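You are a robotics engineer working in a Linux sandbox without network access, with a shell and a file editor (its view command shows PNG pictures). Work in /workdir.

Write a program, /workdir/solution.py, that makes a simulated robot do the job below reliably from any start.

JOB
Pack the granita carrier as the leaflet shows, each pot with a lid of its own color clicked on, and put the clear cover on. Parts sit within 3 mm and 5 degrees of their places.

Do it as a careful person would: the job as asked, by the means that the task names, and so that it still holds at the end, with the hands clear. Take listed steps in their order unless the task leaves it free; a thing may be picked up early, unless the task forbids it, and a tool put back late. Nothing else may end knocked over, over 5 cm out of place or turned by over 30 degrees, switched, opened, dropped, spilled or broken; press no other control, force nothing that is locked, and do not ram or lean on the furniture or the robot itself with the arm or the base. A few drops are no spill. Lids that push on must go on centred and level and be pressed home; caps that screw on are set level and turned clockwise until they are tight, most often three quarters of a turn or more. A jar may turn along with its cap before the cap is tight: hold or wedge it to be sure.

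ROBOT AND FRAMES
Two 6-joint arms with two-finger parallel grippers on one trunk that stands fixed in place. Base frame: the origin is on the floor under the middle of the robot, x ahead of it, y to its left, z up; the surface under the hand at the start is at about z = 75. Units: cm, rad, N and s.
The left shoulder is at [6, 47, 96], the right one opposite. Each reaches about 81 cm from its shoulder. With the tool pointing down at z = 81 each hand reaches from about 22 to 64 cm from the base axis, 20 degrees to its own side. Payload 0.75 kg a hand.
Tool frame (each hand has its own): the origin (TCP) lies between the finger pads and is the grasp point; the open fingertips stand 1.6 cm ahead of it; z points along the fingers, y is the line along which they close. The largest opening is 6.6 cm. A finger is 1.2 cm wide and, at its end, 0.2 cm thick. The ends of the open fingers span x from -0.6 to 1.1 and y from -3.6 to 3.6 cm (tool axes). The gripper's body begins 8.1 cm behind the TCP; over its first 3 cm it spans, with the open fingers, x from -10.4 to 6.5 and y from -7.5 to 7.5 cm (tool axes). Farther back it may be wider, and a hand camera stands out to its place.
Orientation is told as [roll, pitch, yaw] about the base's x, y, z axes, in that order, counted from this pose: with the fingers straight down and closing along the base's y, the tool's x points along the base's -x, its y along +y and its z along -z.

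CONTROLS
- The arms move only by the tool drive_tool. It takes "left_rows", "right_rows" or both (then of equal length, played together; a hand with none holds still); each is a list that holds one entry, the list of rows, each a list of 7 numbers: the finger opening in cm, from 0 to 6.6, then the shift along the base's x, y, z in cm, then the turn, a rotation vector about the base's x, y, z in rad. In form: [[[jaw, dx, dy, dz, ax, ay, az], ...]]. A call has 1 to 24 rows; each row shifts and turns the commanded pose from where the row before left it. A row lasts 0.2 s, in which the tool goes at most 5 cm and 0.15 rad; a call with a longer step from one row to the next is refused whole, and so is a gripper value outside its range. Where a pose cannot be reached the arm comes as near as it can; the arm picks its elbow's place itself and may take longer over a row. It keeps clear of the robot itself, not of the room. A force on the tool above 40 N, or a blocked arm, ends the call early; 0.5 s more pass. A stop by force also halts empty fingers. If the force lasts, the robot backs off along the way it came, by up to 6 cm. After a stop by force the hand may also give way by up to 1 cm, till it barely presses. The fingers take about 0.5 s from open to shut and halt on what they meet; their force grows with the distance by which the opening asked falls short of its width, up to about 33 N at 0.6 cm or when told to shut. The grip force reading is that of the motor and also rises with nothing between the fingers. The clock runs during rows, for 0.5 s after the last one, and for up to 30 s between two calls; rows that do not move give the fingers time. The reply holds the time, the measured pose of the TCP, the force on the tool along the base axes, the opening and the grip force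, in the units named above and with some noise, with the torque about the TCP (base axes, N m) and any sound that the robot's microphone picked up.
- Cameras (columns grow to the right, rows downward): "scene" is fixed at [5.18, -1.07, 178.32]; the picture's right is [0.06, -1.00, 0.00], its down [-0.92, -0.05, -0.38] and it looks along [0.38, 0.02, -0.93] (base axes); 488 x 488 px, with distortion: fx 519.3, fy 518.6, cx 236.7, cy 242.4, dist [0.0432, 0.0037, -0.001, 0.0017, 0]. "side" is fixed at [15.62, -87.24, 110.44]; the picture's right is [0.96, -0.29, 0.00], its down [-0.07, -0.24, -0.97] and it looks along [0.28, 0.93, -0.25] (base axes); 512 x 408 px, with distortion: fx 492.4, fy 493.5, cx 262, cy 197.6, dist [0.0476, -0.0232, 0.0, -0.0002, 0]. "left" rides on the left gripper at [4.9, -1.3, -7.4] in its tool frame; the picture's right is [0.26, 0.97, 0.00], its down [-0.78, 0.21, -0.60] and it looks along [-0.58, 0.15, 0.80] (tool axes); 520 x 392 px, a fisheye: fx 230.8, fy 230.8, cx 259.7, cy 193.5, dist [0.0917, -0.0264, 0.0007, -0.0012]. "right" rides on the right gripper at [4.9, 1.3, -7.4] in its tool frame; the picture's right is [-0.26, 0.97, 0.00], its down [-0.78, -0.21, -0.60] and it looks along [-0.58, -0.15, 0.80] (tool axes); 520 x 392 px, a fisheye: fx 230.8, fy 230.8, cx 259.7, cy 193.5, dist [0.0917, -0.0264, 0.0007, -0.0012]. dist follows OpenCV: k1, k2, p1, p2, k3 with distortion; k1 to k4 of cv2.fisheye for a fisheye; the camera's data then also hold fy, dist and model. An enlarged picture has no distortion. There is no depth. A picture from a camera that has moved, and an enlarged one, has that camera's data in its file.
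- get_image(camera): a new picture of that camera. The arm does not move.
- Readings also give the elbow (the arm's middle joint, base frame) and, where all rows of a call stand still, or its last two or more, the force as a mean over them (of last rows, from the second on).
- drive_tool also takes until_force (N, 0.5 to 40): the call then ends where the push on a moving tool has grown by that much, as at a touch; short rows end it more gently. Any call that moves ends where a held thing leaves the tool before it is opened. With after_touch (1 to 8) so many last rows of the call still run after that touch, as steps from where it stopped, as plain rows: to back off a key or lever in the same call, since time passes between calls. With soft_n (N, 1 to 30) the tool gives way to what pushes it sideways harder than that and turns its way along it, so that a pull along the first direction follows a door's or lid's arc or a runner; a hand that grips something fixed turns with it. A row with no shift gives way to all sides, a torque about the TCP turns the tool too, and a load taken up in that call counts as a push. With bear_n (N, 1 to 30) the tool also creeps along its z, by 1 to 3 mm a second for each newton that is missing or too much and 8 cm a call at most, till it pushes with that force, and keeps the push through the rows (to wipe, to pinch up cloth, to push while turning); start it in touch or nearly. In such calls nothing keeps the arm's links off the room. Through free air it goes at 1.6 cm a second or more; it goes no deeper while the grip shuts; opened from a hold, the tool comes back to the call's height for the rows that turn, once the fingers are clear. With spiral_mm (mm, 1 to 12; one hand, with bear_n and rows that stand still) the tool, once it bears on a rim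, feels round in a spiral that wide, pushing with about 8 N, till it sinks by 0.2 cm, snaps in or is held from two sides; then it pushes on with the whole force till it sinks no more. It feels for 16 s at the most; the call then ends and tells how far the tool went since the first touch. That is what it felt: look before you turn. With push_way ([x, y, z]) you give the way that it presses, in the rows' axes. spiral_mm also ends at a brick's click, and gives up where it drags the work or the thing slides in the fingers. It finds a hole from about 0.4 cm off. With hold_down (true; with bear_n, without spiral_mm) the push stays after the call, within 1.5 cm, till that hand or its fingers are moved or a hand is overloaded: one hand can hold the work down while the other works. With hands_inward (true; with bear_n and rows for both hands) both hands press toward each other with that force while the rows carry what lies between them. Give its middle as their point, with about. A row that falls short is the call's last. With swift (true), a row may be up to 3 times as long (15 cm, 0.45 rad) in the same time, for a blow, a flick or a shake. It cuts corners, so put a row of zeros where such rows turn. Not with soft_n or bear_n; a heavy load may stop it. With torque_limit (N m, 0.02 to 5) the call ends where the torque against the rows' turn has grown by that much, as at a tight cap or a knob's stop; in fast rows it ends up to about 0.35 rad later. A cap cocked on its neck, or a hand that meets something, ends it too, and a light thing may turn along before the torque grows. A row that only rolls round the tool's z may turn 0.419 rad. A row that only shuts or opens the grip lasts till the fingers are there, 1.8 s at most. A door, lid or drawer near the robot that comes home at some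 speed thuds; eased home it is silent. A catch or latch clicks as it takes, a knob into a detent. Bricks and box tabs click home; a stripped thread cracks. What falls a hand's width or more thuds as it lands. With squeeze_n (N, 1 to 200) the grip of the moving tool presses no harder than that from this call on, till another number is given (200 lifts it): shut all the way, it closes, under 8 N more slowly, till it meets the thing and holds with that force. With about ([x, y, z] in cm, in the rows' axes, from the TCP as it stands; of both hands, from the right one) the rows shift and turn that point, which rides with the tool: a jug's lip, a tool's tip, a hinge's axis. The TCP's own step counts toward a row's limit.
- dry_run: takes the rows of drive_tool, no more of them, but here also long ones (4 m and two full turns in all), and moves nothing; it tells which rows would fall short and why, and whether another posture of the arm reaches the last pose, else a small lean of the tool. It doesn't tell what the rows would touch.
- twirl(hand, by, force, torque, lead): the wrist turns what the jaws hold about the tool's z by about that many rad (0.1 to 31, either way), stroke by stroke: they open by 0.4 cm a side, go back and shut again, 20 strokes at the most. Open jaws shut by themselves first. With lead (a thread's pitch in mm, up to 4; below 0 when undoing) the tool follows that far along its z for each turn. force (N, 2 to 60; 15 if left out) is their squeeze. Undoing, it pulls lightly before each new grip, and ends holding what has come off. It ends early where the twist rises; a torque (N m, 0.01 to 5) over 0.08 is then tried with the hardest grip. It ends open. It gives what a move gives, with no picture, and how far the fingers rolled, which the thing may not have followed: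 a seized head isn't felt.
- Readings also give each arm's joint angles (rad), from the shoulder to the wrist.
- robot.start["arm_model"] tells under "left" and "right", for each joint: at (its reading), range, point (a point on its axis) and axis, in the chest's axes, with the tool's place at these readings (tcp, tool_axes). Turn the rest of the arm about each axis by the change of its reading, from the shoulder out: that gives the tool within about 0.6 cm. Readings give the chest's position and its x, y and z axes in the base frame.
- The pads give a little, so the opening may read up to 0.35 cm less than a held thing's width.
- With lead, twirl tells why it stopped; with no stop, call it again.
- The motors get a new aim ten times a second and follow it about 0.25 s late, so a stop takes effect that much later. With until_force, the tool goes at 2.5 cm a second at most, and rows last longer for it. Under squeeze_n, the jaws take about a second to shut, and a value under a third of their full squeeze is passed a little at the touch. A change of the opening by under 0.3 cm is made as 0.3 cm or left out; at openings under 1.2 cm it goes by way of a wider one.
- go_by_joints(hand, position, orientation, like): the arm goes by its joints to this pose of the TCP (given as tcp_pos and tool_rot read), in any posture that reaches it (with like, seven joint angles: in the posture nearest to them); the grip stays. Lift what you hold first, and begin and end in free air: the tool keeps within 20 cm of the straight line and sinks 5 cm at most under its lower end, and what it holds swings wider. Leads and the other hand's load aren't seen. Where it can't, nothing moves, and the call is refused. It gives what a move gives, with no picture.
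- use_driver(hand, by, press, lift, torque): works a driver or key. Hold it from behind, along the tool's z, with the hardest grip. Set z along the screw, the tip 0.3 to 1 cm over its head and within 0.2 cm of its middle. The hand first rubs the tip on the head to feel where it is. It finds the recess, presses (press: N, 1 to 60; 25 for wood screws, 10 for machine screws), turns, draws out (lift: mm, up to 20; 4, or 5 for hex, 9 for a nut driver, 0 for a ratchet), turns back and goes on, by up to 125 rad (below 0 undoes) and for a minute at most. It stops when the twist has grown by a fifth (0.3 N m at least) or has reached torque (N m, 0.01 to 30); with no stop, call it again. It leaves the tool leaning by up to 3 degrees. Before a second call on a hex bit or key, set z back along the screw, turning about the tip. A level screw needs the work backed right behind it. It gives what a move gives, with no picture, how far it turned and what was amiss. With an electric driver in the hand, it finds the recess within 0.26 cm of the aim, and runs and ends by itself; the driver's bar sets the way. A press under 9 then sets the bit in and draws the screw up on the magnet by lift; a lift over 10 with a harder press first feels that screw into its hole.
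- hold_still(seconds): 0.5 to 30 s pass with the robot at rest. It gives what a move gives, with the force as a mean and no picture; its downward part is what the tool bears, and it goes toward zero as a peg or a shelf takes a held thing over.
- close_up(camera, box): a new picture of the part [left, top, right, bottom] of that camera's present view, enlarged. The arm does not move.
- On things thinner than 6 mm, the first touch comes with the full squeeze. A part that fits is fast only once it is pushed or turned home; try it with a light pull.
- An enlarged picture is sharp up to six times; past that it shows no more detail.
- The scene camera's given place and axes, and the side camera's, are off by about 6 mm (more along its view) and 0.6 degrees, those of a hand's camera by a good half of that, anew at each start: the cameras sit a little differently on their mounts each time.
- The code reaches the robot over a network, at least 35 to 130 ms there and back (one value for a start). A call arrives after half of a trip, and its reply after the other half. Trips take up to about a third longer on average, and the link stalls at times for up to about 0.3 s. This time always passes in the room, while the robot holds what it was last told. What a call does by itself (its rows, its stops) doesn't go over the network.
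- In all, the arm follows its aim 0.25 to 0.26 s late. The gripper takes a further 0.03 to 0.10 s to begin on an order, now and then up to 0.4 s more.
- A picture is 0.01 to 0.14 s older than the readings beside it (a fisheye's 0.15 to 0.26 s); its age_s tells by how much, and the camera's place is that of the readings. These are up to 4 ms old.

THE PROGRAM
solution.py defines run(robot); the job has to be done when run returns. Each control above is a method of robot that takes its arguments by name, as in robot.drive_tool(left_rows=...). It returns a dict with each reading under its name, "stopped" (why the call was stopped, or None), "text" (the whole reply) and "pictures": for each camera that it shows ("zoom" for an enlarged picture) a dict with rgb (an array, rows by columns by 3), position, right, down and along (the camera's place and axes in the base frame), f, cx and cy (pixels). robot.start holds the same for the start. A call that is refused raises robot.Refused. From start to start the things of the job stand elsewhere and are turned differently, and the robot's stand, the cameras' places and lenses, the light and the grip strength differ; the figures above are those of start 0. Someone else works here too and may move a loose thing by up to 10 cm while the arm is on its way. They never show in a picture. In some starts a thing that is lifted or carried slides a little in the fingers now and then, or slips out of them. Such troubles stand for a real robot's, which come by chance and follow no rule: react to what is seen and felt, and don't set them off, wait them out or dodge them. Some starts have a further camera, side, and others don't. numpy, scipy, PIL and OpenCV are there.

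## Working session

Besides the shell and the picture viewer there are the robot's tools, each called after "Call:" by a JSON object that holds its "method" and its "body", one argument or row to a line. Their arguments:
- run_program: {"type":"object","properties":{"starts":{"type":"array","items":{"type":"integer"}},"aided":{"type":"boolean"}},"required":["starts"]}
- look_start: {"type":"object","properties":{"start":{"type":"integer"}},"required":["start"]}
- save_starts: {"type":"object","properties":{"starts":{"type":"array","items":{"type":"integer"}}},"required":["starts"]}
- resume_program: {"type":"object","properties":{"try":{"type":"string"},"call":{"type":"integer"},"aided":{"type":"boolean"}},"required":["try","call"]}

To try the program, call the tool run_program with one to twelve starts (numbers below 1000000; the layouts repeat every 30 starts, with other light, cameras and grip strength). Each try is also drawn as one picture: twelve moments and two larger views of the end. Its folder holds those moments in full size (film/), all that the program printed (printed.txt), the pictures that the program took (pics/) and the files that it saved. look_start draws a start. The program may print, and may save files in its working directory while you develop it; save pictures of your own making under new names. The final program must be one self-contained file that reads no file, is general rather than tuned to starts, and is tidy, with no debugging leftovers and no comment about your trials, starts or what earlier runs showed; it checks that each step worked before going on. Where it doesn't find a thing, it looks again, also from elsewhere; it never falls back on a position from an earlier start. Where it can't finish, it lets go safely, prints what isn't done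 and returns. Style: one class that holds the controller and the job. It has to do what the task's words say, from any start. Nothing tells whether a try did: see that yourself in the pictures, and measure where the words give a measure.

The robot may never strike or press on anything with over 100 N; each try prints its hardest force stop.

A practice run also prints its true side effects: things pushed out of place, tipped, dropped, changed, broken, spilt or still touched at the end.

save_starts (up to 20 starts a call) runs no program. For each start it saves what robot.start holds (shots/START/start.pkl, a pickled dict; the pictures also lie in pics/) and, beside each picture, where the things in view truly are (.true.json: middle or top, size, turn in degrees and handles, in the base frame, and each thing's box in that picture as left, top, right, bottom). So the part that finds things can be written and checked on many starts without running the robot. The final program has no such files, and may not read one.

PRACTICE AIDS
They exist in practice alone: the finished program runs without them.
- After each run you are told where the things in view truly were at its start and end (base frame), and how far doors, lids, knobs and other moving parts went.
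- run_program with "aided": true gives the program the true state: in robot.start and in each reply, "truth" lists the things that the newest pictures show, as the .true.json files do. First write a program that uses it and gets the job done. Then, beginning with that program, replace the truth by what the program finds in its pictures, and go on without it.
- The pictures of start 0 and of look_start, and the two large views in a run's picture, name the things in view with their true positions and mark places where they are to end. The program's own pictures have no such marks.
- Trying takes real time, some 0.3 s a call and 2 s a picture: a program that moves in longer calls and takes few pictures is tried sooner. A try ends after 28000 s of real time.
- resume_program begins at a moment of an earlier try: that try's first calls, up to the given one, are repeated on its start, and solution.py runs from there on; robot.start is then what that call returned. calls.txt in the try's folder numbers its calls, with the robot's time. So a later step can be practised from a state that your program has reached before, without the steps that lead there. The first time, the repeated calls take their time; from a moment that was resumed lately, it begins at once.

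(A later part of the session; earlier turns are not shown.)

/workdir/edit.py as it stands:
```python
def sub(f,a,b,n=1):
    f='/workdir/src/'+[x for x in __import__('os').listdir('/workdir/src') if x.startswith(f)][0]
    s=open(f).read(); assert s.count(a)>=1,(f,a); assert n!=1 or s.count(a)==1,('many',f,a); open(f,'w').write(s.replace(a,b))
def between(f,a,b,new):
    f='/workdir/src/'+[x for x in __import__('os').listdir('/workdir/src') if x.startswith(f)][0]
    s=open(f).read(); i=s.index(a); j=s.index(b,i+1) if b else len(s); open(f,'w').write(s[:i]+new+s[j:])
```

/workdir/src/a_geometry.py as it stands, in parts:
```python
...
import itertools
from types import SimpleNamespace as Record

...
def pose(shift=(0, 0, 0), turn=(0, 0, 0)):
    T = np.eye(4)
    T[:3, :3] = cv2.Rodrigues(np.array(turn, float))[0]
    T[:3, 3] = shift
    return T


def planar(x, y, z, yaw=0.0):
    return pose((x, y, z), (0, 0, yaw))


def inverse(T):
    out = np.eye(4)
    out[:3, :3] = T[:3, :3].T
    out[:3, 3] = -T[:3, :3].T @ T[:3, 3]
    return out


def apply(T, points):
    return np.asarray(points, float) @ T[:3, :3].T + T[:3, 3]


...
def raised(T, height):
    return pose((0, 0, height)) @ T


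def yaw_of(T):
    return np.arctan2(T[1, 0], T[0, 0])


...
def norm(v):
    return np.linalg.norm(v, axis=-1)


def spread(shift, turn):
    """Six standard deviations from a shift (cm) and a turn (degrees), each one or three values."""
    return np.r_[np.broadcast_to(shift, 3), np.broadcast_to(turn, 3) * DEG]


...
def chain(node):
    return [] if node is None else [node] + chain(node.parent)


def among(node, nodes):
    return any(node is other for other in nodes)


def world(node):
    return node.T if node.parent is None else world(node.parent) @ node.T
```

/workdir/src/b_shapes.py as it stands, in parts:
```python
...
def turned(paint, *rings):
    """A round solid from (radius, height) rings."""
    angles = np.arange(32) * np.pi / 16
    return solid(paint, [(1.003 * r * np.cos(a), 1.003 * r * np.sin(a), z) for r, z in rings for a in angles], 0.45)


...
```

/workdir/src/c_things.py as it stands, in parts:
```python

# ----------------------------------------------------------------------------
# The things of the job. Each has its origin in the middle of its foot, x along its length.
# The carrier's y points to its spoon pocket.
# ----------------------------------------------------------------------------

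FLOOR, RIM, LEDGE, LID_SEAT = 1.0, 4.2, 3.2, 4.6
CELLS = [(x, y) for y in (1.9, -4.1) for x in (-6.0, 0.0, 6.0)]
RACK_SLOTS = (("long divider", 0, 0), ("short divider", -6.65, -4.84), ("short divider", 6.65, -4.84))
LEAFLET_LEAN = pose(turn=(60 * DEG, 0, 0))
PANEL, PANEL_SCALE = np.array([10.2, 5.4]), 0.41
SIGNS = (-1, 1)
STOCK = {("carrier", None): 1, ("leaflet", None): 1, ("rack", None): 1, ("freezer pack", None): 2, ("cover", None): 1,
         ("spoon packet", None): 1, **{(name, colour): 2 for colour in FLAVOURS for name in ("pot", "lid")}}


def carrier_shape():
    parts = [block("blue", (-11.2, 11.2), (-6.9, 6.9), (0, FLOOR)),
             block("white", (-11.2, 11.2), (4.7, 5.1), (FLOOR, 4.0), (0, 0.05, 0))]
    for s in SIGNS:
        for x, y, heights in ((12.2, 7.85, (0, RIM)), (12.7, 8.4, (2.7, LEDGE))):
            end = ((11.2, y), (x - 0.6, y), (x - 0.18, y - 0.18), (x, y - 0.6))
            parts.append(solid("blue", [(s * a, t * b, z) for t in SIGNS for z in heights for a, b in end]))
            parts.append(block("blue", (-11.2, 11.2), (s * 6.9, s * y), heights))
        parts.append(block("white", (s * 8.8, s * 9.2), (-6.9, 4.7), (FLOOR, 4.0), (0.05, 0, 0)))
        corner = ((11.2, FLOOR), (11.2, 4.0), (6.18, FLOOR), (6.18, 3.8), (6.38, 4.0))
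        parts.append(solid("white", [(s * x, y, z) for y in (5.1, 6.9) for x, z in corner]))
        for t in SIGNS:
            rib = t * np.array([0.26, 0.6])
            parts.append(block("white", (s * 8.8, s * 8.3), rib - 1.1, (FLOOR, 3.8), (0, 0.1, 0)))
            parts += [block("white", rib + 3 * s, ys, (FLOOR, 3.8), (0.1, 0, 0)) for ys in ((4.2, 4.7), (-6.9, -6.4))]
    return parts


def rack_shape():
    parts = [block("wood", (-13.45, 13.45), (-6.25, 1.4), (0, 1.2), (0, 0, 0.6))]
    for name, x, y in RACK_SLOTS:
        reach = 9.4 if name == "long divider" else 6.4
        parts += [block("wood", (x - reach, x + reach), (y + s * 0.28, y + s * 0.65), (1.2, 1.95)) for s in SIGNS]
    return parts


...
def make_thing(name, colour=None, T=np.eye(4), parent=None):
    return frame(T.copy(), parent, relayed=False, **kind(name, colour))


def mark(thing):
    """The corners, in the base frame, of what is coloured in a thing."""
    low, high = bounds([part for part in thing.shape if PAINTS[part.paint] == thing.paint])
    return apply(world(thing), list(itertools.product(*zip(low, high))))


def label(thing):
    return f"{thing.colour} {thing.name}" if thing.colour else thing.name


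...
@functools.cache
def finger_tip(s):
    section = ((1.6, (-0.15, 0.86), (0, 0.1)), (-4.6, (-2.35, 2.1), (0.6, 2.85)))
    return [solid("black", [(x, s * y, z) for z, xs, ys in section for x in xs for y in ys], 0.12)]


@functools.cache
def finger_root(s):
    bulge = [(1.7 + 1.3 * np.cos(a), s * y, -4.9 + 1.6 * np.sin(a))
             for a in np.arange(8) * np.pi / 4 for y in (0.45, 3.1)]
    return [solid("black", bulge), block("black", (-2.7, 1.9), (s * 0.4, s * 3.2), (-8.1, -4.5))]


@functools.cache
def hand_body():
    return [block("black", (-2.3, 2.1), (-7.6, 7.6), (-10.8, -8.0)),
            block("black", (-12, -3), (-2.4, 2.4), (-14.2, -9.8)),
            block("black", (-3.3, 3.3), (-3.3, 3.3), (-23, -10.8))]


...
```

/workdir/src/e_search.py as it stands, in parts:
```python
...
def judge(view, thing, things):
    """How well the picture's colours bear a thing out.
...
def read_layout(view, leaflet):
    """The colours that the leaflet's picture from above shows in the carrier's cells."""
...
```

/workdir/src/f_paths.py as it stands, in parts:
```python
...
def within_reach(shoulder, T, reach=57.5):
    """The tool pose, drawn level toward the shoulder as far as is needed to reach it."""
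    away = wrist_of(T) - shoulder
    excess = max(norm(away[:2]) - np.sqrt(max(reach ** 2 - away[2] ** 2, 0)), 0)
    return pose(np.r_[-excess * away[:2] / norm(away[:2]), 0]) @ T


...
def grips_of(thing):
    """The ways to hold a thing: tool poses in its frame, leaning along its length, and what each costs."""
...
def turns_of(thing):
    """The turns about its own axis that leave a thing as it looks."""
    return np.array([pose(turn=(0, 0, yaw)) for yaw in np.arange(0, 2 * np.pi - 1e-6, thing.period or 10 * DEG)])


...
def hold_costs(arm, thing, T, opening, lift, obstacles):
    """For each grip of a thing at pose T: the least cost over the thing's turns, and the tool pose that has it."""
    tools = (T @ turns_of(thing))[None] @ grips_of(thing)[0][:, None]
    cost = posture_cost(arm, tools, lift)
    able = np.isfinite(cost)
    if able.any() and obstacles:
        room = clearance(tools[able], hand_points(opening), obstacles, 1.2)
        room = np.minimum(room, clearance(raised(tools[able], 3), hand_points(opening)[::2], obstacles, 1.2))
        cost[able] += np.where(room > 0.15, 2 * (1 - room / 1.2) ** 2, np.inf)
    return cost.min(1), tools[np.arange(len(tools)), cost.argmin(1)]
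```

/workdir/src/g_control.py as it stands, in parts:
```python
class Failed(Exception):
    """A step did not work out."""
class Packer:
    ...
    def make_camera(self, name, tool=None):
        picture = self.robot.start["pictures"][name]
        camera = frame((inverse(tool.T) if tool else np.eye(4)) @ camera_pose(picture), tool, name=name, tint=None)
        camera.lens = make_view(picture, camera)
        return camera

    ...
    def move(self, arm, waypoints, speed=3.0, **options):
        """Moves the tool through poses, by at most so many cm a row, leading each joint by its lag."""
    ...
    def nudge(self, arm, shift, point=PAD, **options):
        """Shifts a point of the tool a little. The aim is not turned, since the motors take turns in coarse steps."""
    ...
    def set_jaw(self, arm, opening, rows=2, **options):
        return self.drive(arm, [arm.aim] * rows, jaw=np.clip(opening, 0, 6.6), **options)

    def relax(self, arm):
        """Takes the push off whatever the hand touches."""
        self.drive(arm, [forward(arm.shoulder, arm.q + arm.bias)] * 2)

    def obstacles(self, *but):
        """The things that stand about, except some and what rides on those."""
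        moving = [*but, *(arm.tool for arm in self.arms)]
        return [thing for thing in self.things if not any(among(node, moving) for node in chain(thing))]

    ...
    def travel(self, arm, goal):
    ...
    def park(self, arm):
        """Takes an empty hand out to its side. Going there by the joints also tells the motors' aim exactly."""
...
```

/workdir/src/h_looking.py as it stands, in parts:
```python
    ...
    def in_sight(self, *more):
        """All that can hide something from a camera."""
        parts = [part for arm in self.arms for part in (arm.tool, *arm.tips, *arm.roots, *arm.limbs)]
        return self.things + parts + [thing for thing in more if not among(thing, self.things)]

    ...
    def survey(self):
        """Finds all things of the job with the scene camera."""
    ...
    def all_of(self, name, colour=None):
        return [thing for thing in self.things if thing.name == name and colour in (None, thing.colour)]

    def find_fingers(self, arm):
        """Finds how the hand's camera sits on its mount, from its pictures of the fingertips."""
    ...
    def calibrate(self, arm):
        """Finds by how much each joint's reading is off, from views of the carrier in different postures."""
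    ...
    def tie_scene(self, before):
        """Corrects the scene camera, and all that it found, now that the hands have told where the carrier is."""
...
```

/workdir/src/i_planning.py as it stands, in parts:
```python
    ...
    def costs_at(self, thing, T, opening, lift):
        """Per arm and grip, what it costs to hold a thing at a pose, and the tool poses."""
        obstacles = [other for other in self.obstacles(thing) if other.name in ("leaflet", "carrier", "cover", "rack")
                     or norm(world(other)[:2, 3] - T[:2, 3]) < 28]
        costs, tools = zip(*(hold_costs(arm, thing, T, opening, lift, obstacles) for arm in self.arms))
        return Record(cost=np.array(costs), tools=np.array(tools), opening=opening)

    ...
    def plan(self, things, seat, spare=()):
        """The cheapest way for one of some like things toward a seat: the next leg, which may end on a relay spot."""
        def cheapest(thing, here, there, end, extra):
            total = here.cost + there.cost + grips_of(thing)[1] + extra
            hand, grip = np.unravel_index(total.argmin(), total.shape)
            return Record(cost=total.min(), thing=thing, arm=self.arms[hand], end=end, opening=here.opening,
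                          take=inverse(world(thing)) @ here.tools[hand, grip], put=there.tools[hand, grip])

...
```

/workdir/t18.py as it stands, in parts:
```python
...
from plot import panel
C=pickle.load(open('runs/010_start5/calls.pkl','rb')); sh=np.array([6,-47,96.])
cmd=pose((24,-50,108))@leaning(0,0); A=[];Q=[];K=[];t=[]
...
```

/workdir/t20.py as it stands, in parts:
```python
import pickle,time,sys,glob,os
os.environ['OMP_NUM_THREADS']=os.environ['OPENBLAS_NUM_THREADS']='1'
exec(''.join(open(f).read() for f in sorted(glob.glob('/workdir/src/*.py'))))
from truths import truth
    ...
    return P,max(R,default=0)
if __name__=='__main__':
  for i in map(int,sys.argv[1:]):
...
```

```bash
cd /workdir && python3 - <<'EOF'
from edit import *
sub('f','''    """For each grip of a thing at pose T: the least cost over the thing's turns, and the tool pose that has it."""''','''    """For each grip of a thing at pose T: the least cost over the thing's turns, and the turn that has it."""''')
sub('f',"return cost.min(1), tools[np.arange(len(tools)), cost.argmin(1)]","return cost.min(1), turns_of(thing)[cost.argmin(1)]")
sub('i',"costs, tools = zip","costs, turns = zip")
sub('i',"tools=np.array(tools)","turns=np.array(turns)")
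sub('i',"and the tool poses.","and how the thing is then turned.")
sub('i',"take=inverse(world(thing)) @ here.tools[hand, grip], put=there.tools[hand, grip])","grip=grips_of(thing)[0][grip], turn=here.turns[hand, grip], end_turn=there.turns[hand, grip])")
open('src/j_handling.py','w').write('''
    # ------------------------------------------------------------------------
    # Taking and placing
    # ------------------------------------------------------------------------

    def hover(self, arm, T, height):
        return within_reach(arm.shoulder, raised(T, height), FULL_REACH - 0.1)

    def descend(self, arm, goal, point, step, steer=0.8, beyond=0.0):
        """Lowers a point of the tool in steps, straight above where it is in the goal pose, till it is there or rests.

        Returns how far above the goal it has stayed.
        """
        bias, owed = arm.bias, 0.0
        for _ in range(40):
            error = apply(goal, point) - apply(arm.tool.T, point)
            left = beyond - error[2]
            if left < 0.08 or owed > 0.75:
                break
            drop = min(step, left, 0.3 if owed > 0.3 else np.inf)
            if self.nudge(arm, np.r_[np.clip(steer * error[:2], -0.3, 0.3) * (owed < 0.3), -drop], point):
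                break
            sunk = apply(goal, point)[2] - error[2] - apply(arm.tool.T, point)[2]
            owed = max(0.0, owed + drop - sunk) if sunk < 0.6 * drop else 0.0
            bias = arm.bias if owed == 0 else bias
        arm.bias = bias
        return apply(arm.tool.T, point)[2] - apply(goal, point)[2]

    def locate(self, arm, thing):
        """Finds with the hand's camera exactly where a thing stands that the hand is about to take."""
        base = chain(thing)[-1]
        free = [(base, spread([0.6, 0.6, 0], [0, 0, 4 * (base.period > 0)]))]
        if base is not thing:
            free.append((thing, spread([0.3, 0.05, 0], [4, 0, 0.5]) if thing.period else spread([0.3, 0.3, 0], 0)))
        result = self.observe(arm, [node for node, _ in free], free, reaches=(24, 12, 6, 3))
        colours = judge(result.views[0], base, self.in_sight())
        if result.share.min() < 0.35 or colours.match < 0.6:
            raise Failed(f"the {label(thing)} is not where it was")

    def take(self, leg):
        arm, thing = leg.arm, leg.thing
        thing.T = thing.T @ leg.turn

        def grasp():
            T = world(thing)
            return planar(*apply(T, (0, 0, thing.tips))[:2], T[2, 3], yaw_of(T)) @ leg.grip

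        arm.jaw = leg.opening
        self.travel(arm, self.hover(arm, grasp(), thing.height - thing.tips + 4))
        self.locate(arm, thing)
        self.move(arm, [self.hover(arm, grasp(), thing.height - thing.tips + 0.8)], 1.2)
        self.locate(arm, thing)
        if self.descend(arm, grasp(), PAD, 0.8) > 0.5:
            raise Failed(f"the fingers met something beside the {label(thing)}")
        self.set_jaw(arm, 0, 6, squeeze_n=thing.squeeze)
        if abs(arm.width - thing.width + 0.1) > 0.35:
            raise Failed(f"the fingers did not close on the {label(thing)}")
        grasped = grasp()
        offset = apply(inverse(arm.tool.T), apply(grasped, PAD)) - PAD
        thing.T, thing.parent, arm.held = pose(offset * [1, 0, 1]) @ inverse(leg.grip), arm.tool, thing
        self.move(arm, [self.hover(arm, arm.tool.T, 3.5)], 0.8)

    def watch(self, arm, seat):
        """Measures how the held thing lies in the fingers and where the hand is against the carrier."""
        thing = arm.held
        if abs(arm.width - thing.width + 0.1) > 0.4:
            raise Failed(f"the {label(thing)} has slipped out")
        free = [(thing, spread([0.3, 0.08, 0.3], [2, 4, 2 * (thing.period > 0)]))]
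        if seat.parent is None:
            result = self.observe(arm, [thing], free, reaches=(20, 10, 5, 3))
        else:
            free.append((self.carrier, spread([0.3, 0.3, 0], [0, 0, 1])))
            points = np.r_[mark(self.carrier), mark(thing)]
            result = self.observe(arm, [thing, self.carrier], free, points, (20, 10, 5, 3))
        if result.share.min() < 0.35:
            raise Failed(f"the {label(thing)} or its place is not where it should be")

    def put(self, leg):
        arm, thing, seat = leg.arm, leg.thing, leg.end

        def goal(height=0.0):
            return raised(world(seat), height) @ leg.end_turn @ inverse(thing.T)

        tops = [world(other)[2, 3] + other.height for other in self.obstacles() if among(self.carrier, chain(other))]
        above = max(max(tops) - world(seat)[2, 3], seat.depth) + 1.5 if seat.parent else 2.5
        self.travel(arm, self.hover(arm, goal(), above))
        self.watch(arm, seat)
        if seat.fine:
            self.move(arm, [goal(seat.depth + 1.3)], 1.0)
            self.watch(arm, seat)
            self.move(arm, [goal(seat.depth + 0.7)], 1.0)
            foot = thing.T[:3, 3]
            self.descend(arm, goal(seat.depth + 0.3), foot, 0.2)
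            for _ in range(6):
                error = apply(goal(), foot) - apply(arm.tool.T, foot)
                if norm(error[:2]) < 0.05:
                    break
                self.nudge(arm, np.r_[0.7 * error[:2], -0.02], foot)
            self.note("aligned", gap(arm.tool.T @ pose(foot), goal() @ pose(foot)))
            self.descend(arm, goal(seat.depth - 0.4), foot, 0.35)
        height = self.descend(arm, goal(), thing.T[:3, 3], 0.6, 0.4, 0.5)
        self.note("down", height, gap(arm.tool.T @ thing.T, goal() @ thing.T))
        self.relax(arm)
        if height > 0.4:
            raise Failed(f"the {label(thing)} did not go down")
        self.let_go(arm, seat.parent)

    def let_go(self, arm, parent):
        thing = arm.held
        thing.T, thing.parent, arm.held = (inverse(world(parent)) if parent else np.eye(4)) @ world(thing), parent, None
        self.set_jaw(arm, thing.width + 0.7, 4)
        self.move(arm, [self.hover(arm, arm.tool.T, thing.height - thing.tips + 2.5)], 0.8)

    def note(self, *args):
        pass
''')
open('src/k_job.py','w').write('''
    # ------------------------------------------------------------------------
    # The job
    # ------------------------------------------------------------------------

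    def prepare(self):
        for arm in self.arms:
            self.park(arm)
        for arm in self.arms:
            self.find_fingers(arm)
        self.survey()
        leaflet = self.all_of("leaflet")[0]
        self.layout = read_layout(leaflet.view, leaflet)
        before = self.carrier.T
        for arm in self.arms:
            self.calibrate(arm)
        self.park(arm)
        self.tie_scene(before)
        self.footprints = np.array([thing.T[:2, 3] for thing in self.things if thing.parent is None])

    def pack(self, seat, later):
        while True:
            loose = [thing for thing in self.all_of(seat.name, seat.colour) if not thing.packed]
            leg = self.plan(loose, seat, [one for one in later if one.name == seat.name == "pot"])
            self.note("leg", label(leg.thing), leg.arm.hand, np.arccos(-leg.grip[2, 2]) / DEG, leg.cost, world(leg.end)[:3, 3])
            self.take(leg)
            self.put(leg)
            if leg.end.parent is None or among(leg.end, later):
                leg.thing.relayed = True
                continue
            leg.thing.packed = True
            return

    def run(self):
        self.prepare()
        seats = self.seats()
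        for k, seat in enumerate(seats):
            self.pack(seat, seats[k + 1:])
''')
sub('c',"relayed=False,","relayed=False, packed=False,")
EOF
cat > devrun.py <<'EOF'
"""development harness: loads the sources, records every call"""
import os
os.environ['OMP_NUM_THREADS']=os.environ['OPENBLAS_NUM_THREADS']='1'
import glob,pickle,time,traceback,cv2,numpy as np
def load():
    src=''.join(open(f).read() for f in sorted(glob.glob('/workdir/src/*.py')))
    open('program.py','w').write(src); G={'__name__':'program'}; exec(compile(src,'program.py','exec'),G); return G
class Tap:
    def __init__(s,robot,log=None): s._r=robot; s.start=robot.start; s.Refused=robot.Refused; s.calls=[]; s.last=robot.start; s.log=log; s.truth={}
    def __getattr__(s,n):
        f=getattr(s._r,n)
        def call(**k):
            r=f(**k); s.calls.append((n,k,{a:b for a,b in r.items() if a!='pictures'}))
            if 'time' in r: s.last=r
            if 'truth' in r and r.get('pictures'): s.truth=r['truth']
            if s.log:
                if r.get('stopped'): s.log('   STOP',r['stopped'])
                for line in r['text'].split('\n'):
                    if any(w in line.lower() for w in('sound','heard','click','thud')): s.log('   SOUND',line[:150])
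            return r
        return call
class Dbg:
    """logs, and draws every fit"""
    def __init__(s,G):
        s.G=G; s.out=open('log.txt','w',buffering=1); s.n=0; s.tap=None; os.makedirs('dbg',exist_ok=True); np.set_printoptions(precision=2,suppress=True,linewidth=200)
    def log(s,*a): print('%4d'%(len(s.tap.calls) if s.tap else 0),*['%.2f'%x if isinstance(x,float) else x for x in a],file=s.out)
    def draw(s,view,things,targets,tag,scale=1):
        G=s.G; im=np.clip(view.rgb,0,255).astype(np.uint8)[:,:,::-1].copy()
        if scale!=1: im=cv2.resize(im,None,fx=scale,fy=scale,interpolation=cv2.INTER_CUBIC)
        for t in targets:
            e=G['trace'](view,t,view.only or things,3) if G['among'](t,view.only or things) else None
            if e:
                uv=G['pixels'](view,G['apply'](G['world'](t),e.points)); ok=((abs(G['misfit'](e,[])[0])<e.near)&(e.score>0)).any(1)
                for u,o in zip(uv,ok): cv2.circle(im,tuple(np.round(((u+.5)*scale-.5)*4).astype(int)),3,(0,255,0) if o else (255,0,255),-1,cv2.LINE_AA,2)
        s.n+=1; cv2.putText(im,'%d %s'%(s.n,tag),(3,14),0,.5,(0,0,255),1,cv2.LINE_AA); cv2.imwrite('dbg/%03d.jpg'%s.n,im); return s.n
def state(P):
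    import copy
    drop=('view','lens','robot')
    objs={}
    def enc(x):
        if type(x).__name__=='SimpleNamespace':
            if id(x) not in objs:
                objs[id(x)]=None; objs[id(x)]={k:enc(v) for k,v in vars(x).items() if k not in('view','lens','shape','hull','points')}
            return ('@',id(x))
        if isinstance(x,list): return [enc(v) for v in x]
        return x
    root={k:enc(v) for k,v in vars(P).items() if k!='robot' and not callable(v)}
    return root,objs
def restore(G,st,start):
    root,objs=st; R={k:G['Record']() for k in objs}
    def dec(x):
        if isinstance(x,tuple) and len(x)==2 and isinstance(x[0],str) and x[0]=='@': return R[x[1]]
        if isinstance(x,list): return [dec(v) for v in x]
        return x
    for k,o in objs.items(): vars(R[k]).update({a:dec(b) for a,b in o.items()})
    P=G['Packer'].__new__(G['Packer']); vars(P).update({a:dec(b) for a,b in root.items()})
    for t in P.things: vars(t).update(G['kind'](t.name,t.colour))
    for arm in P.arms:
        arm.tool.shape=G['hand_body']()
        for s,a,b,c in zip((-1,1),arm.tips,arm.roots,arm.limbs): a.shape,b.shape,c.shape=G['finger_tip'](s),G['finger_root'](s),G['limb'](30.)
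    for cam in [P.scene]+[a.camera for a in P.arms]: cam.lens=G['make_view'](start[cam.name],cam)
    return P
def instrument(G,P,D,robot,base=0):
    U=np.array([10,10,10,57.3,57.3,57.3]); P.note=lambda *a:D.log(*[x*U if getattr(x,'shape',0)==(6,) else x for x in a])
    ob,pack=P.observe,P.pack; os.makedirs('states',exist_ok=True)
    def observe(arm,targets,free,*a,**k):
        before=[n.T.copy() for n,_ in free]; T0=G['inverse'](arm.fix)@arm.tool.T; r=ob(arm,targets,free,*a,**k)
        ns=[D.draw(v,P.in_sight(),targets,G['label'](targets[0])) for v in r.views]
        D.log('  obs',ns,'share',r.share,'n',r.found.astype(int),'fix',G['gap'](T0,arm.tool.T)*U,*[x for (n,_),b in zip(free,before) for x in(getattr(n,'name','?')[:5],G['twist'](G['inverse'](b)@n.T)*U)],'w',arm.width); return r
    def pack_(*a):
        n=base+len(D.tap.calls); pickle.dump((state(P),P._lenses),open('states/%04d.pkl'%n,'wb')); D.log('PACK',a[0].name,a[0].colour,'call',n,'t %.0f'%(time.time()-D.t0)); return pack(*a)
    P.observe,P.pack=observe,pack_
def main(robot,resume=None,body=None):
    G=load(); D=Dbg(G); D.t0=time.time(); D.tap=tap=Tap(robot,D.log)
    if resume:
        st,lenses=pickle.load(open(resume,'rb')); P=restore(G,st,lenses); P.robot=tap; P.prepare=lambda:None
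    else:
        P=G['Packer'](tap); lenses={k:{a:(b if a!='rgb' else np.zeros(b.shape,np.uint8)[:,:,:1]) for a,b in p.items()} for k,p in robot.start['pictures'].items()}
    P.__class__._lenses=lenses
    instrument(G,P,D,tap,int(resume[-8:-4]) if resume else 0)
    try: body(G,P,D) if body else P.run()
    except Exception: D.log(traceback.format_exc()[-1500:]); print('EXC',traceback.format_exc()[-200:])
    D.log('END t %.0f'%(time.time()-D.t0)); pickle.dump(tap.calls,open('calls.pkl','wb'))
EOF
cat > solution.py <<'EOF'
import sys; sys.path.insert(0,'/workdir')
import devrun
def run(robot): devrun.main(robot)
EOF
```

```text
(no output)
```

Call:
{"method": "run_program", "body": {
  "starts": [5,0]
}}

```text
start 5: the program ran to its end; ended at 151 s after 98 calls; force stops 0; side effects: cc long is still touched; picture: runs/013_start5/film.png
truly, at the start (base frame, cm): carrier base middle [51.3, -13.9, 77.1], turned -79.0 degrees; long divider middle [36.9, -13.0, 77.8], turned -90.0 degrees; short divider middle [32.1, -6.4, 77.8], turned -90.0 degrees; freezer pack middle [40.1, -31.5, 78.1], turned 172.0 degrees; short divider middle [32.1, -19.6, 77.8], turned -90.0 degrees; freezer pack middle [54.7, -30.8, 78.1], turned -5.0 degrees; spoon packet middle [33.5, -42.5, 77.8], turned 92.0 degrees; granita pot middle [60.7, 30.4, 77.7], turned -150.0 degrees; granita pot middle [59.3, 12.1, 77.7], turned 84.0 degrees; granita pot middle [74.6, 20.4, 77.7], turned -102.0 degrees; granita pot middle [49.7, 9.8, 77.7], turned -168.0 degrees; granita pot middle [50.1, 28.3, 77.7], turned -87.0 degrees; granita pot middle [61.3, 22.6, 77.7], turned -68.0 degrees; carrier cover middle [49.5, -43.9, 79.3], turned -1.0 degrees; pot lid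 middle [49.0, 18.3, 75.8], turned 6.0 degrees; pot lid middle [29.7, 6.0, 75.8], turned 142.0 degrees
truly, at the end (base frame, cm): carrier base middle [51.3, -13.8, 77.1], turned -79.0 degrees; long divider middle [50.7, -13.8, 80.6], turned -79.0 degrees; short divider middle [32.1, -6.4, 77.8], turned -90.0 degrees; freezer pack middle [40.1, -31.5, 78.1], turned 172.0 degrees; short divider middle [32.1, -19.6, 77.8], turned -90.0 degrees; freezer pack middle [54.7, -30.8, 78.1], turned -5.0 degrees; spoon packet middle [33.5, -42.5, 77.8], turned 92.0 degrees; granita pot middle [60.7, 30.4, 77.7], turned -150.0 degrees; granita pot middle [59.3, 12.1, 77.7], turned 84.0 degrees; granita pot middle [74.6, 20.4, 77.7], turned -102.0 degrees; granita pot middle [49.7, 9.8, 77.7], turned -168.0 degrees; granita pot middle [50.1, 28.3, 77.7], turned -87.0 degrees; granita pot middle [61.3, 22.6, 77.7], turned -68.0 degrees; carrier cover middle [49.5, -43.9, 79.3], turned -1.0 degrees; pot lid middle [49.0, 18.3, 75.8], turned 6.0 degrees; pot lid middle [29.7, 6.0, 75.8], turned 142.0 degrees
EXC  line 1350, in pack
    self.put(leg)
    ~~~~~~~~^^^^^
  File "program.py", line 1313, in put
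    raise Failed(f"the {label(thing)} did not go down")
program.Failed: the long divider did not go down

start 0: the program ran to its end; ended at 31 s after 34 calls; force stops 0; side effects: none; picture: runs/013_start0/film.png
truly, at the start (base frame, cm): carrier base middle [52.5, -5.1, 77.1], turned -99.0 degrees; long divider middle [38.1, -2.7, 77.8], turned -92.0 degrees; short divider middle [33.5, 4.1, 77.8], turned -92.0 degrees; freezer pack middle [40.1, -21.9, 78.1], turned -3.0 degrees; short divider middle [33.1, -9.1, 77.8], turned -92.0 degrees; freezer pack middle [55.3, -22.1, 78.1], turned -1.0 degrees; spoon packet middle [28.3, -17.0, 77.8], turned -97.0 degrees; granita pot middle [49.7, 24.2, 77.7], turned -93.0 degrees; granita pot middle [62.3, 16.7, 77.7], turned 164.0 degrees; granita pot middle [53.9, 38.8, 77.7], turned -65.0 degrees; granita pot middle [52.1, 17.1, 77.7], turned -83.0 degrees; granita pot middle [56.8, 26.6, 77.7], turned 162.0 degrees; granita pot middle [70.5, 21.2, 77.7], turned 48.0 degrees; carrier cover middle [44.7, -34.5, 79.3], turned -2.0 degrees; pot lid middle [42.4, 39.1, 75.8], turned -5.0 degrees; pot lid middle [30.5, 17.9, 75.8], turned -89.0 degrees
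truly, at the end (base frame, cm): carrier base middle [52.5, -5.1, 77.1], turned -99.0 degrees; long divider middle [38.1, -2.7, 77.8], turned -92.0 degrees; short divider middle [33.5, 4.1, 77.8], turned -92.0 degrees; freezer pack middle [40.1, -21.9, 78.1], turned -3.0 degrees; short divider middle [33.1, -9.1, 77.8], turned -92.0 degrees; freezer pack middle [55.3, -22.1, 78.1], turned -1.0 degrees; spoon packet middle [28.3, -17.0, 77.8], turned -97.0 degrees; granita pot middle [49.7, 24.2, 77.7], turned -93.0 degrees; granita pot middle [62.3, 16.7, 77.7], turned 164.0 degrees; granita pot middle [53.9, 38.8, 77.7], turned -65.0 degrees; granita pot middle [52.1, 17.1, 77.7], turned -83.0 degrees; granita pot middle [56.8, 26.6, 77.7], turned 162.0 degrees; granita pot middle [70.5, 21.2, 77.7], turned 48.0 degrees; carrier cover middle [44.7, -34.5, 79.3], turned -2.0 degrees; pot lid middle [42.4, 39.1, 75.8], turned -5.0 degrees; pot lid middle [30.5, 17.9, 75.8], turned -89.0 degrees
EXC un
    self.prepare()
    ~~~~~~~~~~~~^^
  File "program.py", line 1335, in prepare
    leaflet = self.all_of("leaflet")[0]
              ~~~~~~~~~~~~~~~~~~~~~~^^^
IndexError: list index out of range
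```

```bash
cd /workdir && cut -c1-230 runs/013_start5/log.txt | head -70; echo; tail -12 runs/013_start0/log.txt | cut -c1-230
```

```text
  66 PACK long divider None call 66 t 110
  66 leg long divider right 7.50 0.35 [ 50.68 -14.26  76.  ]
  68   obs [1] share [0.92 0.54] n [115  53] fix [ 0.04 -0.    4.09 -0.3   0.2   0.  ] rack [-0.02 -0.66 -0.    0.    0.   -0.27] long  [-0.99 -0.54  0.   -0.04  0.    0.2 ] w 2.39
  70   obs [2] share [0.79 0.72] n [77 73] fix [-0.03  0.01  1.85 -0.02  0.04  0.  ] rack [ 0.2   0.4  -0.    0.    0.   -0.13] long  [-0.23  0.13 -0.   -0.2   0.    0.19] w 2.39
  78   obs [3, 4] share [0.99 0.92] n [103 458] fix [ 0.49  0.95 -0.09  0.05 -0.04  0.03] long  [-0.92 -0.25  0.62 -0.14  0.28 -0.14] carri [-0.13  0.2  -0.   -0.   -0.    0.11] w 0.28
  81   obs [5, 6] share [0.99 0.92] n [ 92 440] fix [ 0.13  0.31 -0.15 -0.11  0.25  0.09] long  [ 0.56 -0.04  0.97 -0.12 -0.33 -0.1 ] carri [ 0.01  0.04  0.    0.   -0.   -0.  ] w 0.28
  86 aligned [ -0.42   0.25 -35.18   0.42  -0.07  -0.14]
  97 down 2.91 [ -4.1   -1.87 -29.07  -0.15   0.51  -0.3 ]
  98 Traceback (most recent call last):
  File "/workdir/devrun.py", line 81, in main
    try: body(G,P,D) if body else P.run()
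                                  ~~~~~^^
  File "program.py", line 1361, in run
    self.pack(seat, seats[k + 1:])
    ~~~~~~~~~^^^^^^^^^^^^^^^^^^^^^
  File "/workdir/devrun.py", line 71, in pack_
    n=base+len(D.tap.calls); pickle.dump((state(P),P._lenses),open('states/%04d.pkl'%n,'wb')); D.log('PACK',a[0].name,a[0].colour,'call',n,'t %.0f'%(time.time()-D.t0)); return pack(*a)
                                                                                                                                                                                ~~~~^^^^
  File "program.py", line 1350, in pack
    self.put(leg)
    ~~~~~~~~^^^^^
  File "program.py", line 1313, in put
    raise Failed(f"the {label(thing)} did not go down")
program.Failed: the long divider did not go down

  98 END t 134

  File "/workdir/devrun.py", line 81, in main
    try: body(G,P,D) if body else P.run()
                                  ~~~~~^^
  File "program.py", line 1358, in run
    self.prepare()
    ~~~~~~~~~~~~^^
  File "program.py", line 1335, in prepare
    leaflet = self.all_of("leaflet")[0]
              ~~~~~~~~~~~~~~~~~~~~~~^^^
IndexError: list index out of range

  34 END t 43
```

```bash
cd /workdir && ls && wc -l src/*.py devrun.py && cat src/a_geometry.py src/b_shapes.py
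```

```text
__pycache__
dev.py
devrun.py
edit.py
kin0.py
lib.py
models0.py
mont.py
o1.txt
o2.txt
pics
plot.py
poses.pkl
runs
shots
show.py
solution.py
src
start0
t1.py
t10.py
t11.py
t12.py
t13.py
t14.py
t15.py
t16.py
t17.py
t18.py
t19.py
t2.py
t20.py
t3.py
t4.py
t5.py
t6.py
t7.py
t8.py
t9.py
truths.py
  101 src/a_geometry.py
  122 src/b_shapes.py
  210 src/c_things.py
  174 src/d_vision.py
  116 src/e_search.py
   82 src/f_paths.py
  175 src/g_control.py
  152 src/h_looking.py
   76 src/i_planning.py
  115 src/j_handling.py
   38 src/k_job.py
   83 devrun.py
 1444 total
import functools
import itertools
from types import SimpleNamespace as Record

import cv2
import numpy as np
from scipy.ndimage import gaussian_filter1d
from scipy.optimize import least_squares
from scipy.spatial import ConvexHull
from scipy.spatial.transform import Rotation

# ----------------------------------------------------------------------------
# Rigid motions (cm, rad); a pose is a 4 x 4 matrix
# ----------------------------------------------------------------------------

DEG = np.pi / 180
TABLE = 75.0


def pose(shift=(0, 0, 0), turn=(0, 0, 0)):
    T = np.eye(4)
    T[:3, :3] = cv2.Rodrigues(np.array(turn, float))[0]
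    T[:3, 3] = shift
    return T


def planar(x, y, z, yaw=0.0):
    return pose((x, y, z), (0, 0, yaw))


def inverse(T):
    out = np.eye(4)
    out[:3, :3] = T[:3, :3].T
    out[:3, 3] = -T[:3, :3].T @ T[:3, 3]
    return out


def apply(T, points):
    return np.asarray(points, float) @ T[:3, :3].T + T[:3, 3]


def turn_of(T):
    return Rotation.from_matrix(T[:3, :3]).as_rotvec()


def twist(T):
    return np.r_[T[:3, 3], turn_of(T)]


def gap(A, B):
    """Shift and turn, in the outer frame, that lead from pose A to pose B."""
    return np.r_[B[:3, 3] - A[:3, 3], turn_of(B @ inverse(A))]


def nudged(T, step):
    """Pose T after a shift and a turn about its own origin, given in the outer frame."""
    out = pose(turn=step[3:]) @ T
    out[:3, 3] = T[:3, 3] + step[:3]
    return out


def raised(T, height):
    return pose((0, 0, height)) @ T


def yaw_of(T):
    return np.arctan2(T[1, 0], T[0, 0])


def tilt_of(T):
    return np.arccos(np.clip(T[2, 2], -1, 1))


def wrapped(angle, period=2 * np.pi):
    return (angle + period / 2) % period - period / 2


def norm(v):
    return np.linalg.norm(v, axis=-1)


def spread(shift, turn):
    """Six standard deviations from a shift (cm) and a turn (degrees), each one or three values."""
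    return np.r_[np.broadcast_to(shift, 3), np.broadcast_to(turn, 3) * DEG]


def frame(T, parent=None, **more):
    return Record(T=T, parent=parent, **more)


def chain(node):
    return [] if node is None else [node] + chain(node.parent)


def among(node, nodes):
    return any(node is other for other in nodes)


def world(node):
    return node.T if node.parent is None else world(node.parent) @ node.T


# ----------------------------------------------------------------------------
# Shapes: every thing is a list of coloured convex solids
# ----------------------------------------------------------------------------

PAINT = dict(table=(185, 185, 185), white=(225, 225, 222), grey=(150, 155, 165), black=(50, 50, 52),
             blue=(52, 78, 122), teal=(62, 165, 175), wood=(170, 130, 86),
             red=(185, 52, 57), green=(97, 160, 68), yellow=(215, 170, 42))
PAINTS = list(PAINT)
FIRST_HUE = PAINTS.index("blue")
FLAVOURS = ("red", "green", "yellow")
LOG_PAINT = np.log(np.array(list(PAINT.values())) + 12.0)


def solid(paint, corners, pitch=0.35):
    """A convex solid with its face planes and with points spaced along its edges."""
    hull = ConvexHull(np.array(corners, float))
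    points, tangents, faces = [], [], []
    for face, (triangle, others) in enumerate(zip(hull.simplices, hull.neighbors)):
        for k, other in enumerate(others):
            normals = hull.equations[[face, other], :3]
            if other > face and normals[0] @ normals[1] < 0.99995:
                a, b = hull.points[np.delete(triangle, k)]
                count = max(1, round(norm(b - a) / pitch))
                points += list(a + np.outer((np.arange(count) + 0.5) / count, b - a))
                tangents += [(b - a) / norm(b - a)] * count
                faces += [normals] * count
    vertices = hull.points[hull.vertices]
    low, high = vertices.min(0), vertices.max(0)
    distinct = np.unique(hull.equations.round(4) + 0.0, axis=0, return_index=True)[1]
    return Record(paint=PAINTS.index(paint), planes=hull.equations[distinct], vertices=vertices,
                  low=low, high=high, middle=(low + high) / 2, radius=norm(vertices - (low + high) / 2).max(),
                  points=np.array(points), tangents=np.array(tangents), faces=np.array(faces))


def block(paint, xs, ys, zs, bevel=(0, 0, 0)):
    """A box whose upper edges across x and y and whose upright edges may be bevelled."""
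    (x0, x1), (y0, y1), (z0, z1), (bx, by, bz) = sorted(xs), sorted(ys), zs, bevel
    corners = []
    for z, dx, dy in ((z0, 0, 0), (z1 - max(bx, by), 0, 0), (z1, bx, by)):
        for (x, sx), (y, sy) in itertools.product(((x0 + dx, 1), (x1 - dx, -1)), ((y0 + dy, 1), (y1 - dy, -1))):
            corners += [(x + sx * bz * a, y + sy * bz * b, z) for a, b in ((0, 1), (0.3, 0.3), (1, 0))]
    return solid(paint, np.unique(np.round(corners, 4), axis=0))


def turned(paint, *rings):
    """A round solid from (radius, height) rings."""
    angles = np.arange(32) * np.pi / 16
    return solid(paint, [(1.003 * r * np.cos(a), 1.003 * r * np.sin(a), z) for r, z in rings for a in angles], 0.45)


def rounded(paint, xs, ys, zs, radius):
    """A box with all edges rounded."""
    ways = np.array([w for w in itertools.product((0, 1), repeat=3) if any(w)], float)
    ways *= 1.03 / norm(ways)[:, None] * np.where(ways.sum(1) == 1, 1 / 1.03, 1)[:, None]
    middle, half = np.mean([xs, ys, zs], 1), np.ptp([xs, ys, zs], axis=1) / 2
    return solid(paint, [middle + np.multiply(signs, half - radius + radius * way)
                         for signs in itertools.product((-1, 1), repeat=3) for way in ways])


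def bounds(solids):
    return np.min([part.low for part in solids], 0), np.max([part.high for part in solids], 0)


def pierces(middle, radius, rays):
    return np.flatnonzero(middle @ middle - np.maximum(rays @ middle, 0) ** 2 < radius ** 2)


def cast(things, origin, rays):
    """Depth, paint and owner of what each ray from the origin meets first."""
    depth = np.full(len(rays), np.inf)
    paint = np.zeros(len(rays), int)
    owner = np.full(len(rays), -1)
    for index, thing in enumerate(things):
        back = inverse(world(thing))
        start, ways = apply(back, origin), rays @ back[:3, :3].T
        low, high = bounds(thing.shape)
        close = pierces((low + high) / 2 - start, norm(high - low) / 2, ways)
        for part in thing.shape if len(close) else ():
            near = close[pierces(part.middle - start, part.radius, ways[close])]
            if not len(near):
                continue
            rate = part.planes[:, :3] @ ways[near].T
            rate[rate == 0] = 1e-12
            cross = -(part.planes[:, :3] @ start + part.planes[:, 3])[:, None] / rate
            enter = np.where(rate < 0, cross, -np.inf).max(0)
            hit = (enter > 0) & (enter < np.where(rate > 0, cross, np.inf).min(0)) & (enter < depth[near])
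            depth[near[hit]], paint[near[hit]], owner[near[hit]] = enter[hit], part.paint, index
    return depth, paint, owner


def clearance(poses, points, things, cap=2.0):
    """For each pose of a cloud of points: how far it keeps from the things, up to cap."""
    poses = np.reshape(poses, (-1, 4, 4))
    cloud = (points @ poses[:, :3, :3].transpose(0, 2, 1) + poses[:, None, :3, 3]).reshape(-1, 3)
    room = np.full(len(cloud), cap)
    for thing in things:
        T, (low, high) = world(thing), bounds(thing.hull)
        corners = apply(T, list(itertools.product(*zip(low, high))))
        near = np.flatnonzero(cloud[:, 2] < corners[:, 2].max() + cap)
        near = near[((cloud[near] > corners.min(0) - cap) & (cloud[near] < corners.max(0) + cap)).all(1)]
        local = apply(inverse(T), cloud[near])
        for part in thing.hull if len(near) else ():
            beyond = norm(np.maximum(np.maximum(part.low - local, local - part.high), 0))
            inner = beyond < cap
            depth = (local[inner] @ part.planes[:, :3].T + part.planes[:, 3]).max(1, initial=-np.inf)
            depth = np.where(beyond[inner] > 0, np.maximum(depth, beyond[inner]), depth)
            room[near[inner]] = np.minimum(room[near[inner]], depth)
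    return room.reshape(len(poses), -1).min(1)


def skin(solids, pitch):
    """Points about a pitch apart on the edges and faces of solids."""
    points = []
    for part in solids:
        for a, b, c in part.vertices[ConvexHull(part.vertices).simplices]:
            count = int(max(norm(a - b), norm(b - c), norm(c - a)) / pitch * 2) + 1
            points += [(i * a + j * b + (count - i - j) * c) / count
                       for i in range(count + 1) for j in range(count + 1 - i)]
    points = np.vstack([part.vertices for part in solids] + [part.points for part in solids] + [points])
    kept = np.unique(np.floor(points / pitch), axis=0, return_index=True)[1]
    return points[kept]
```

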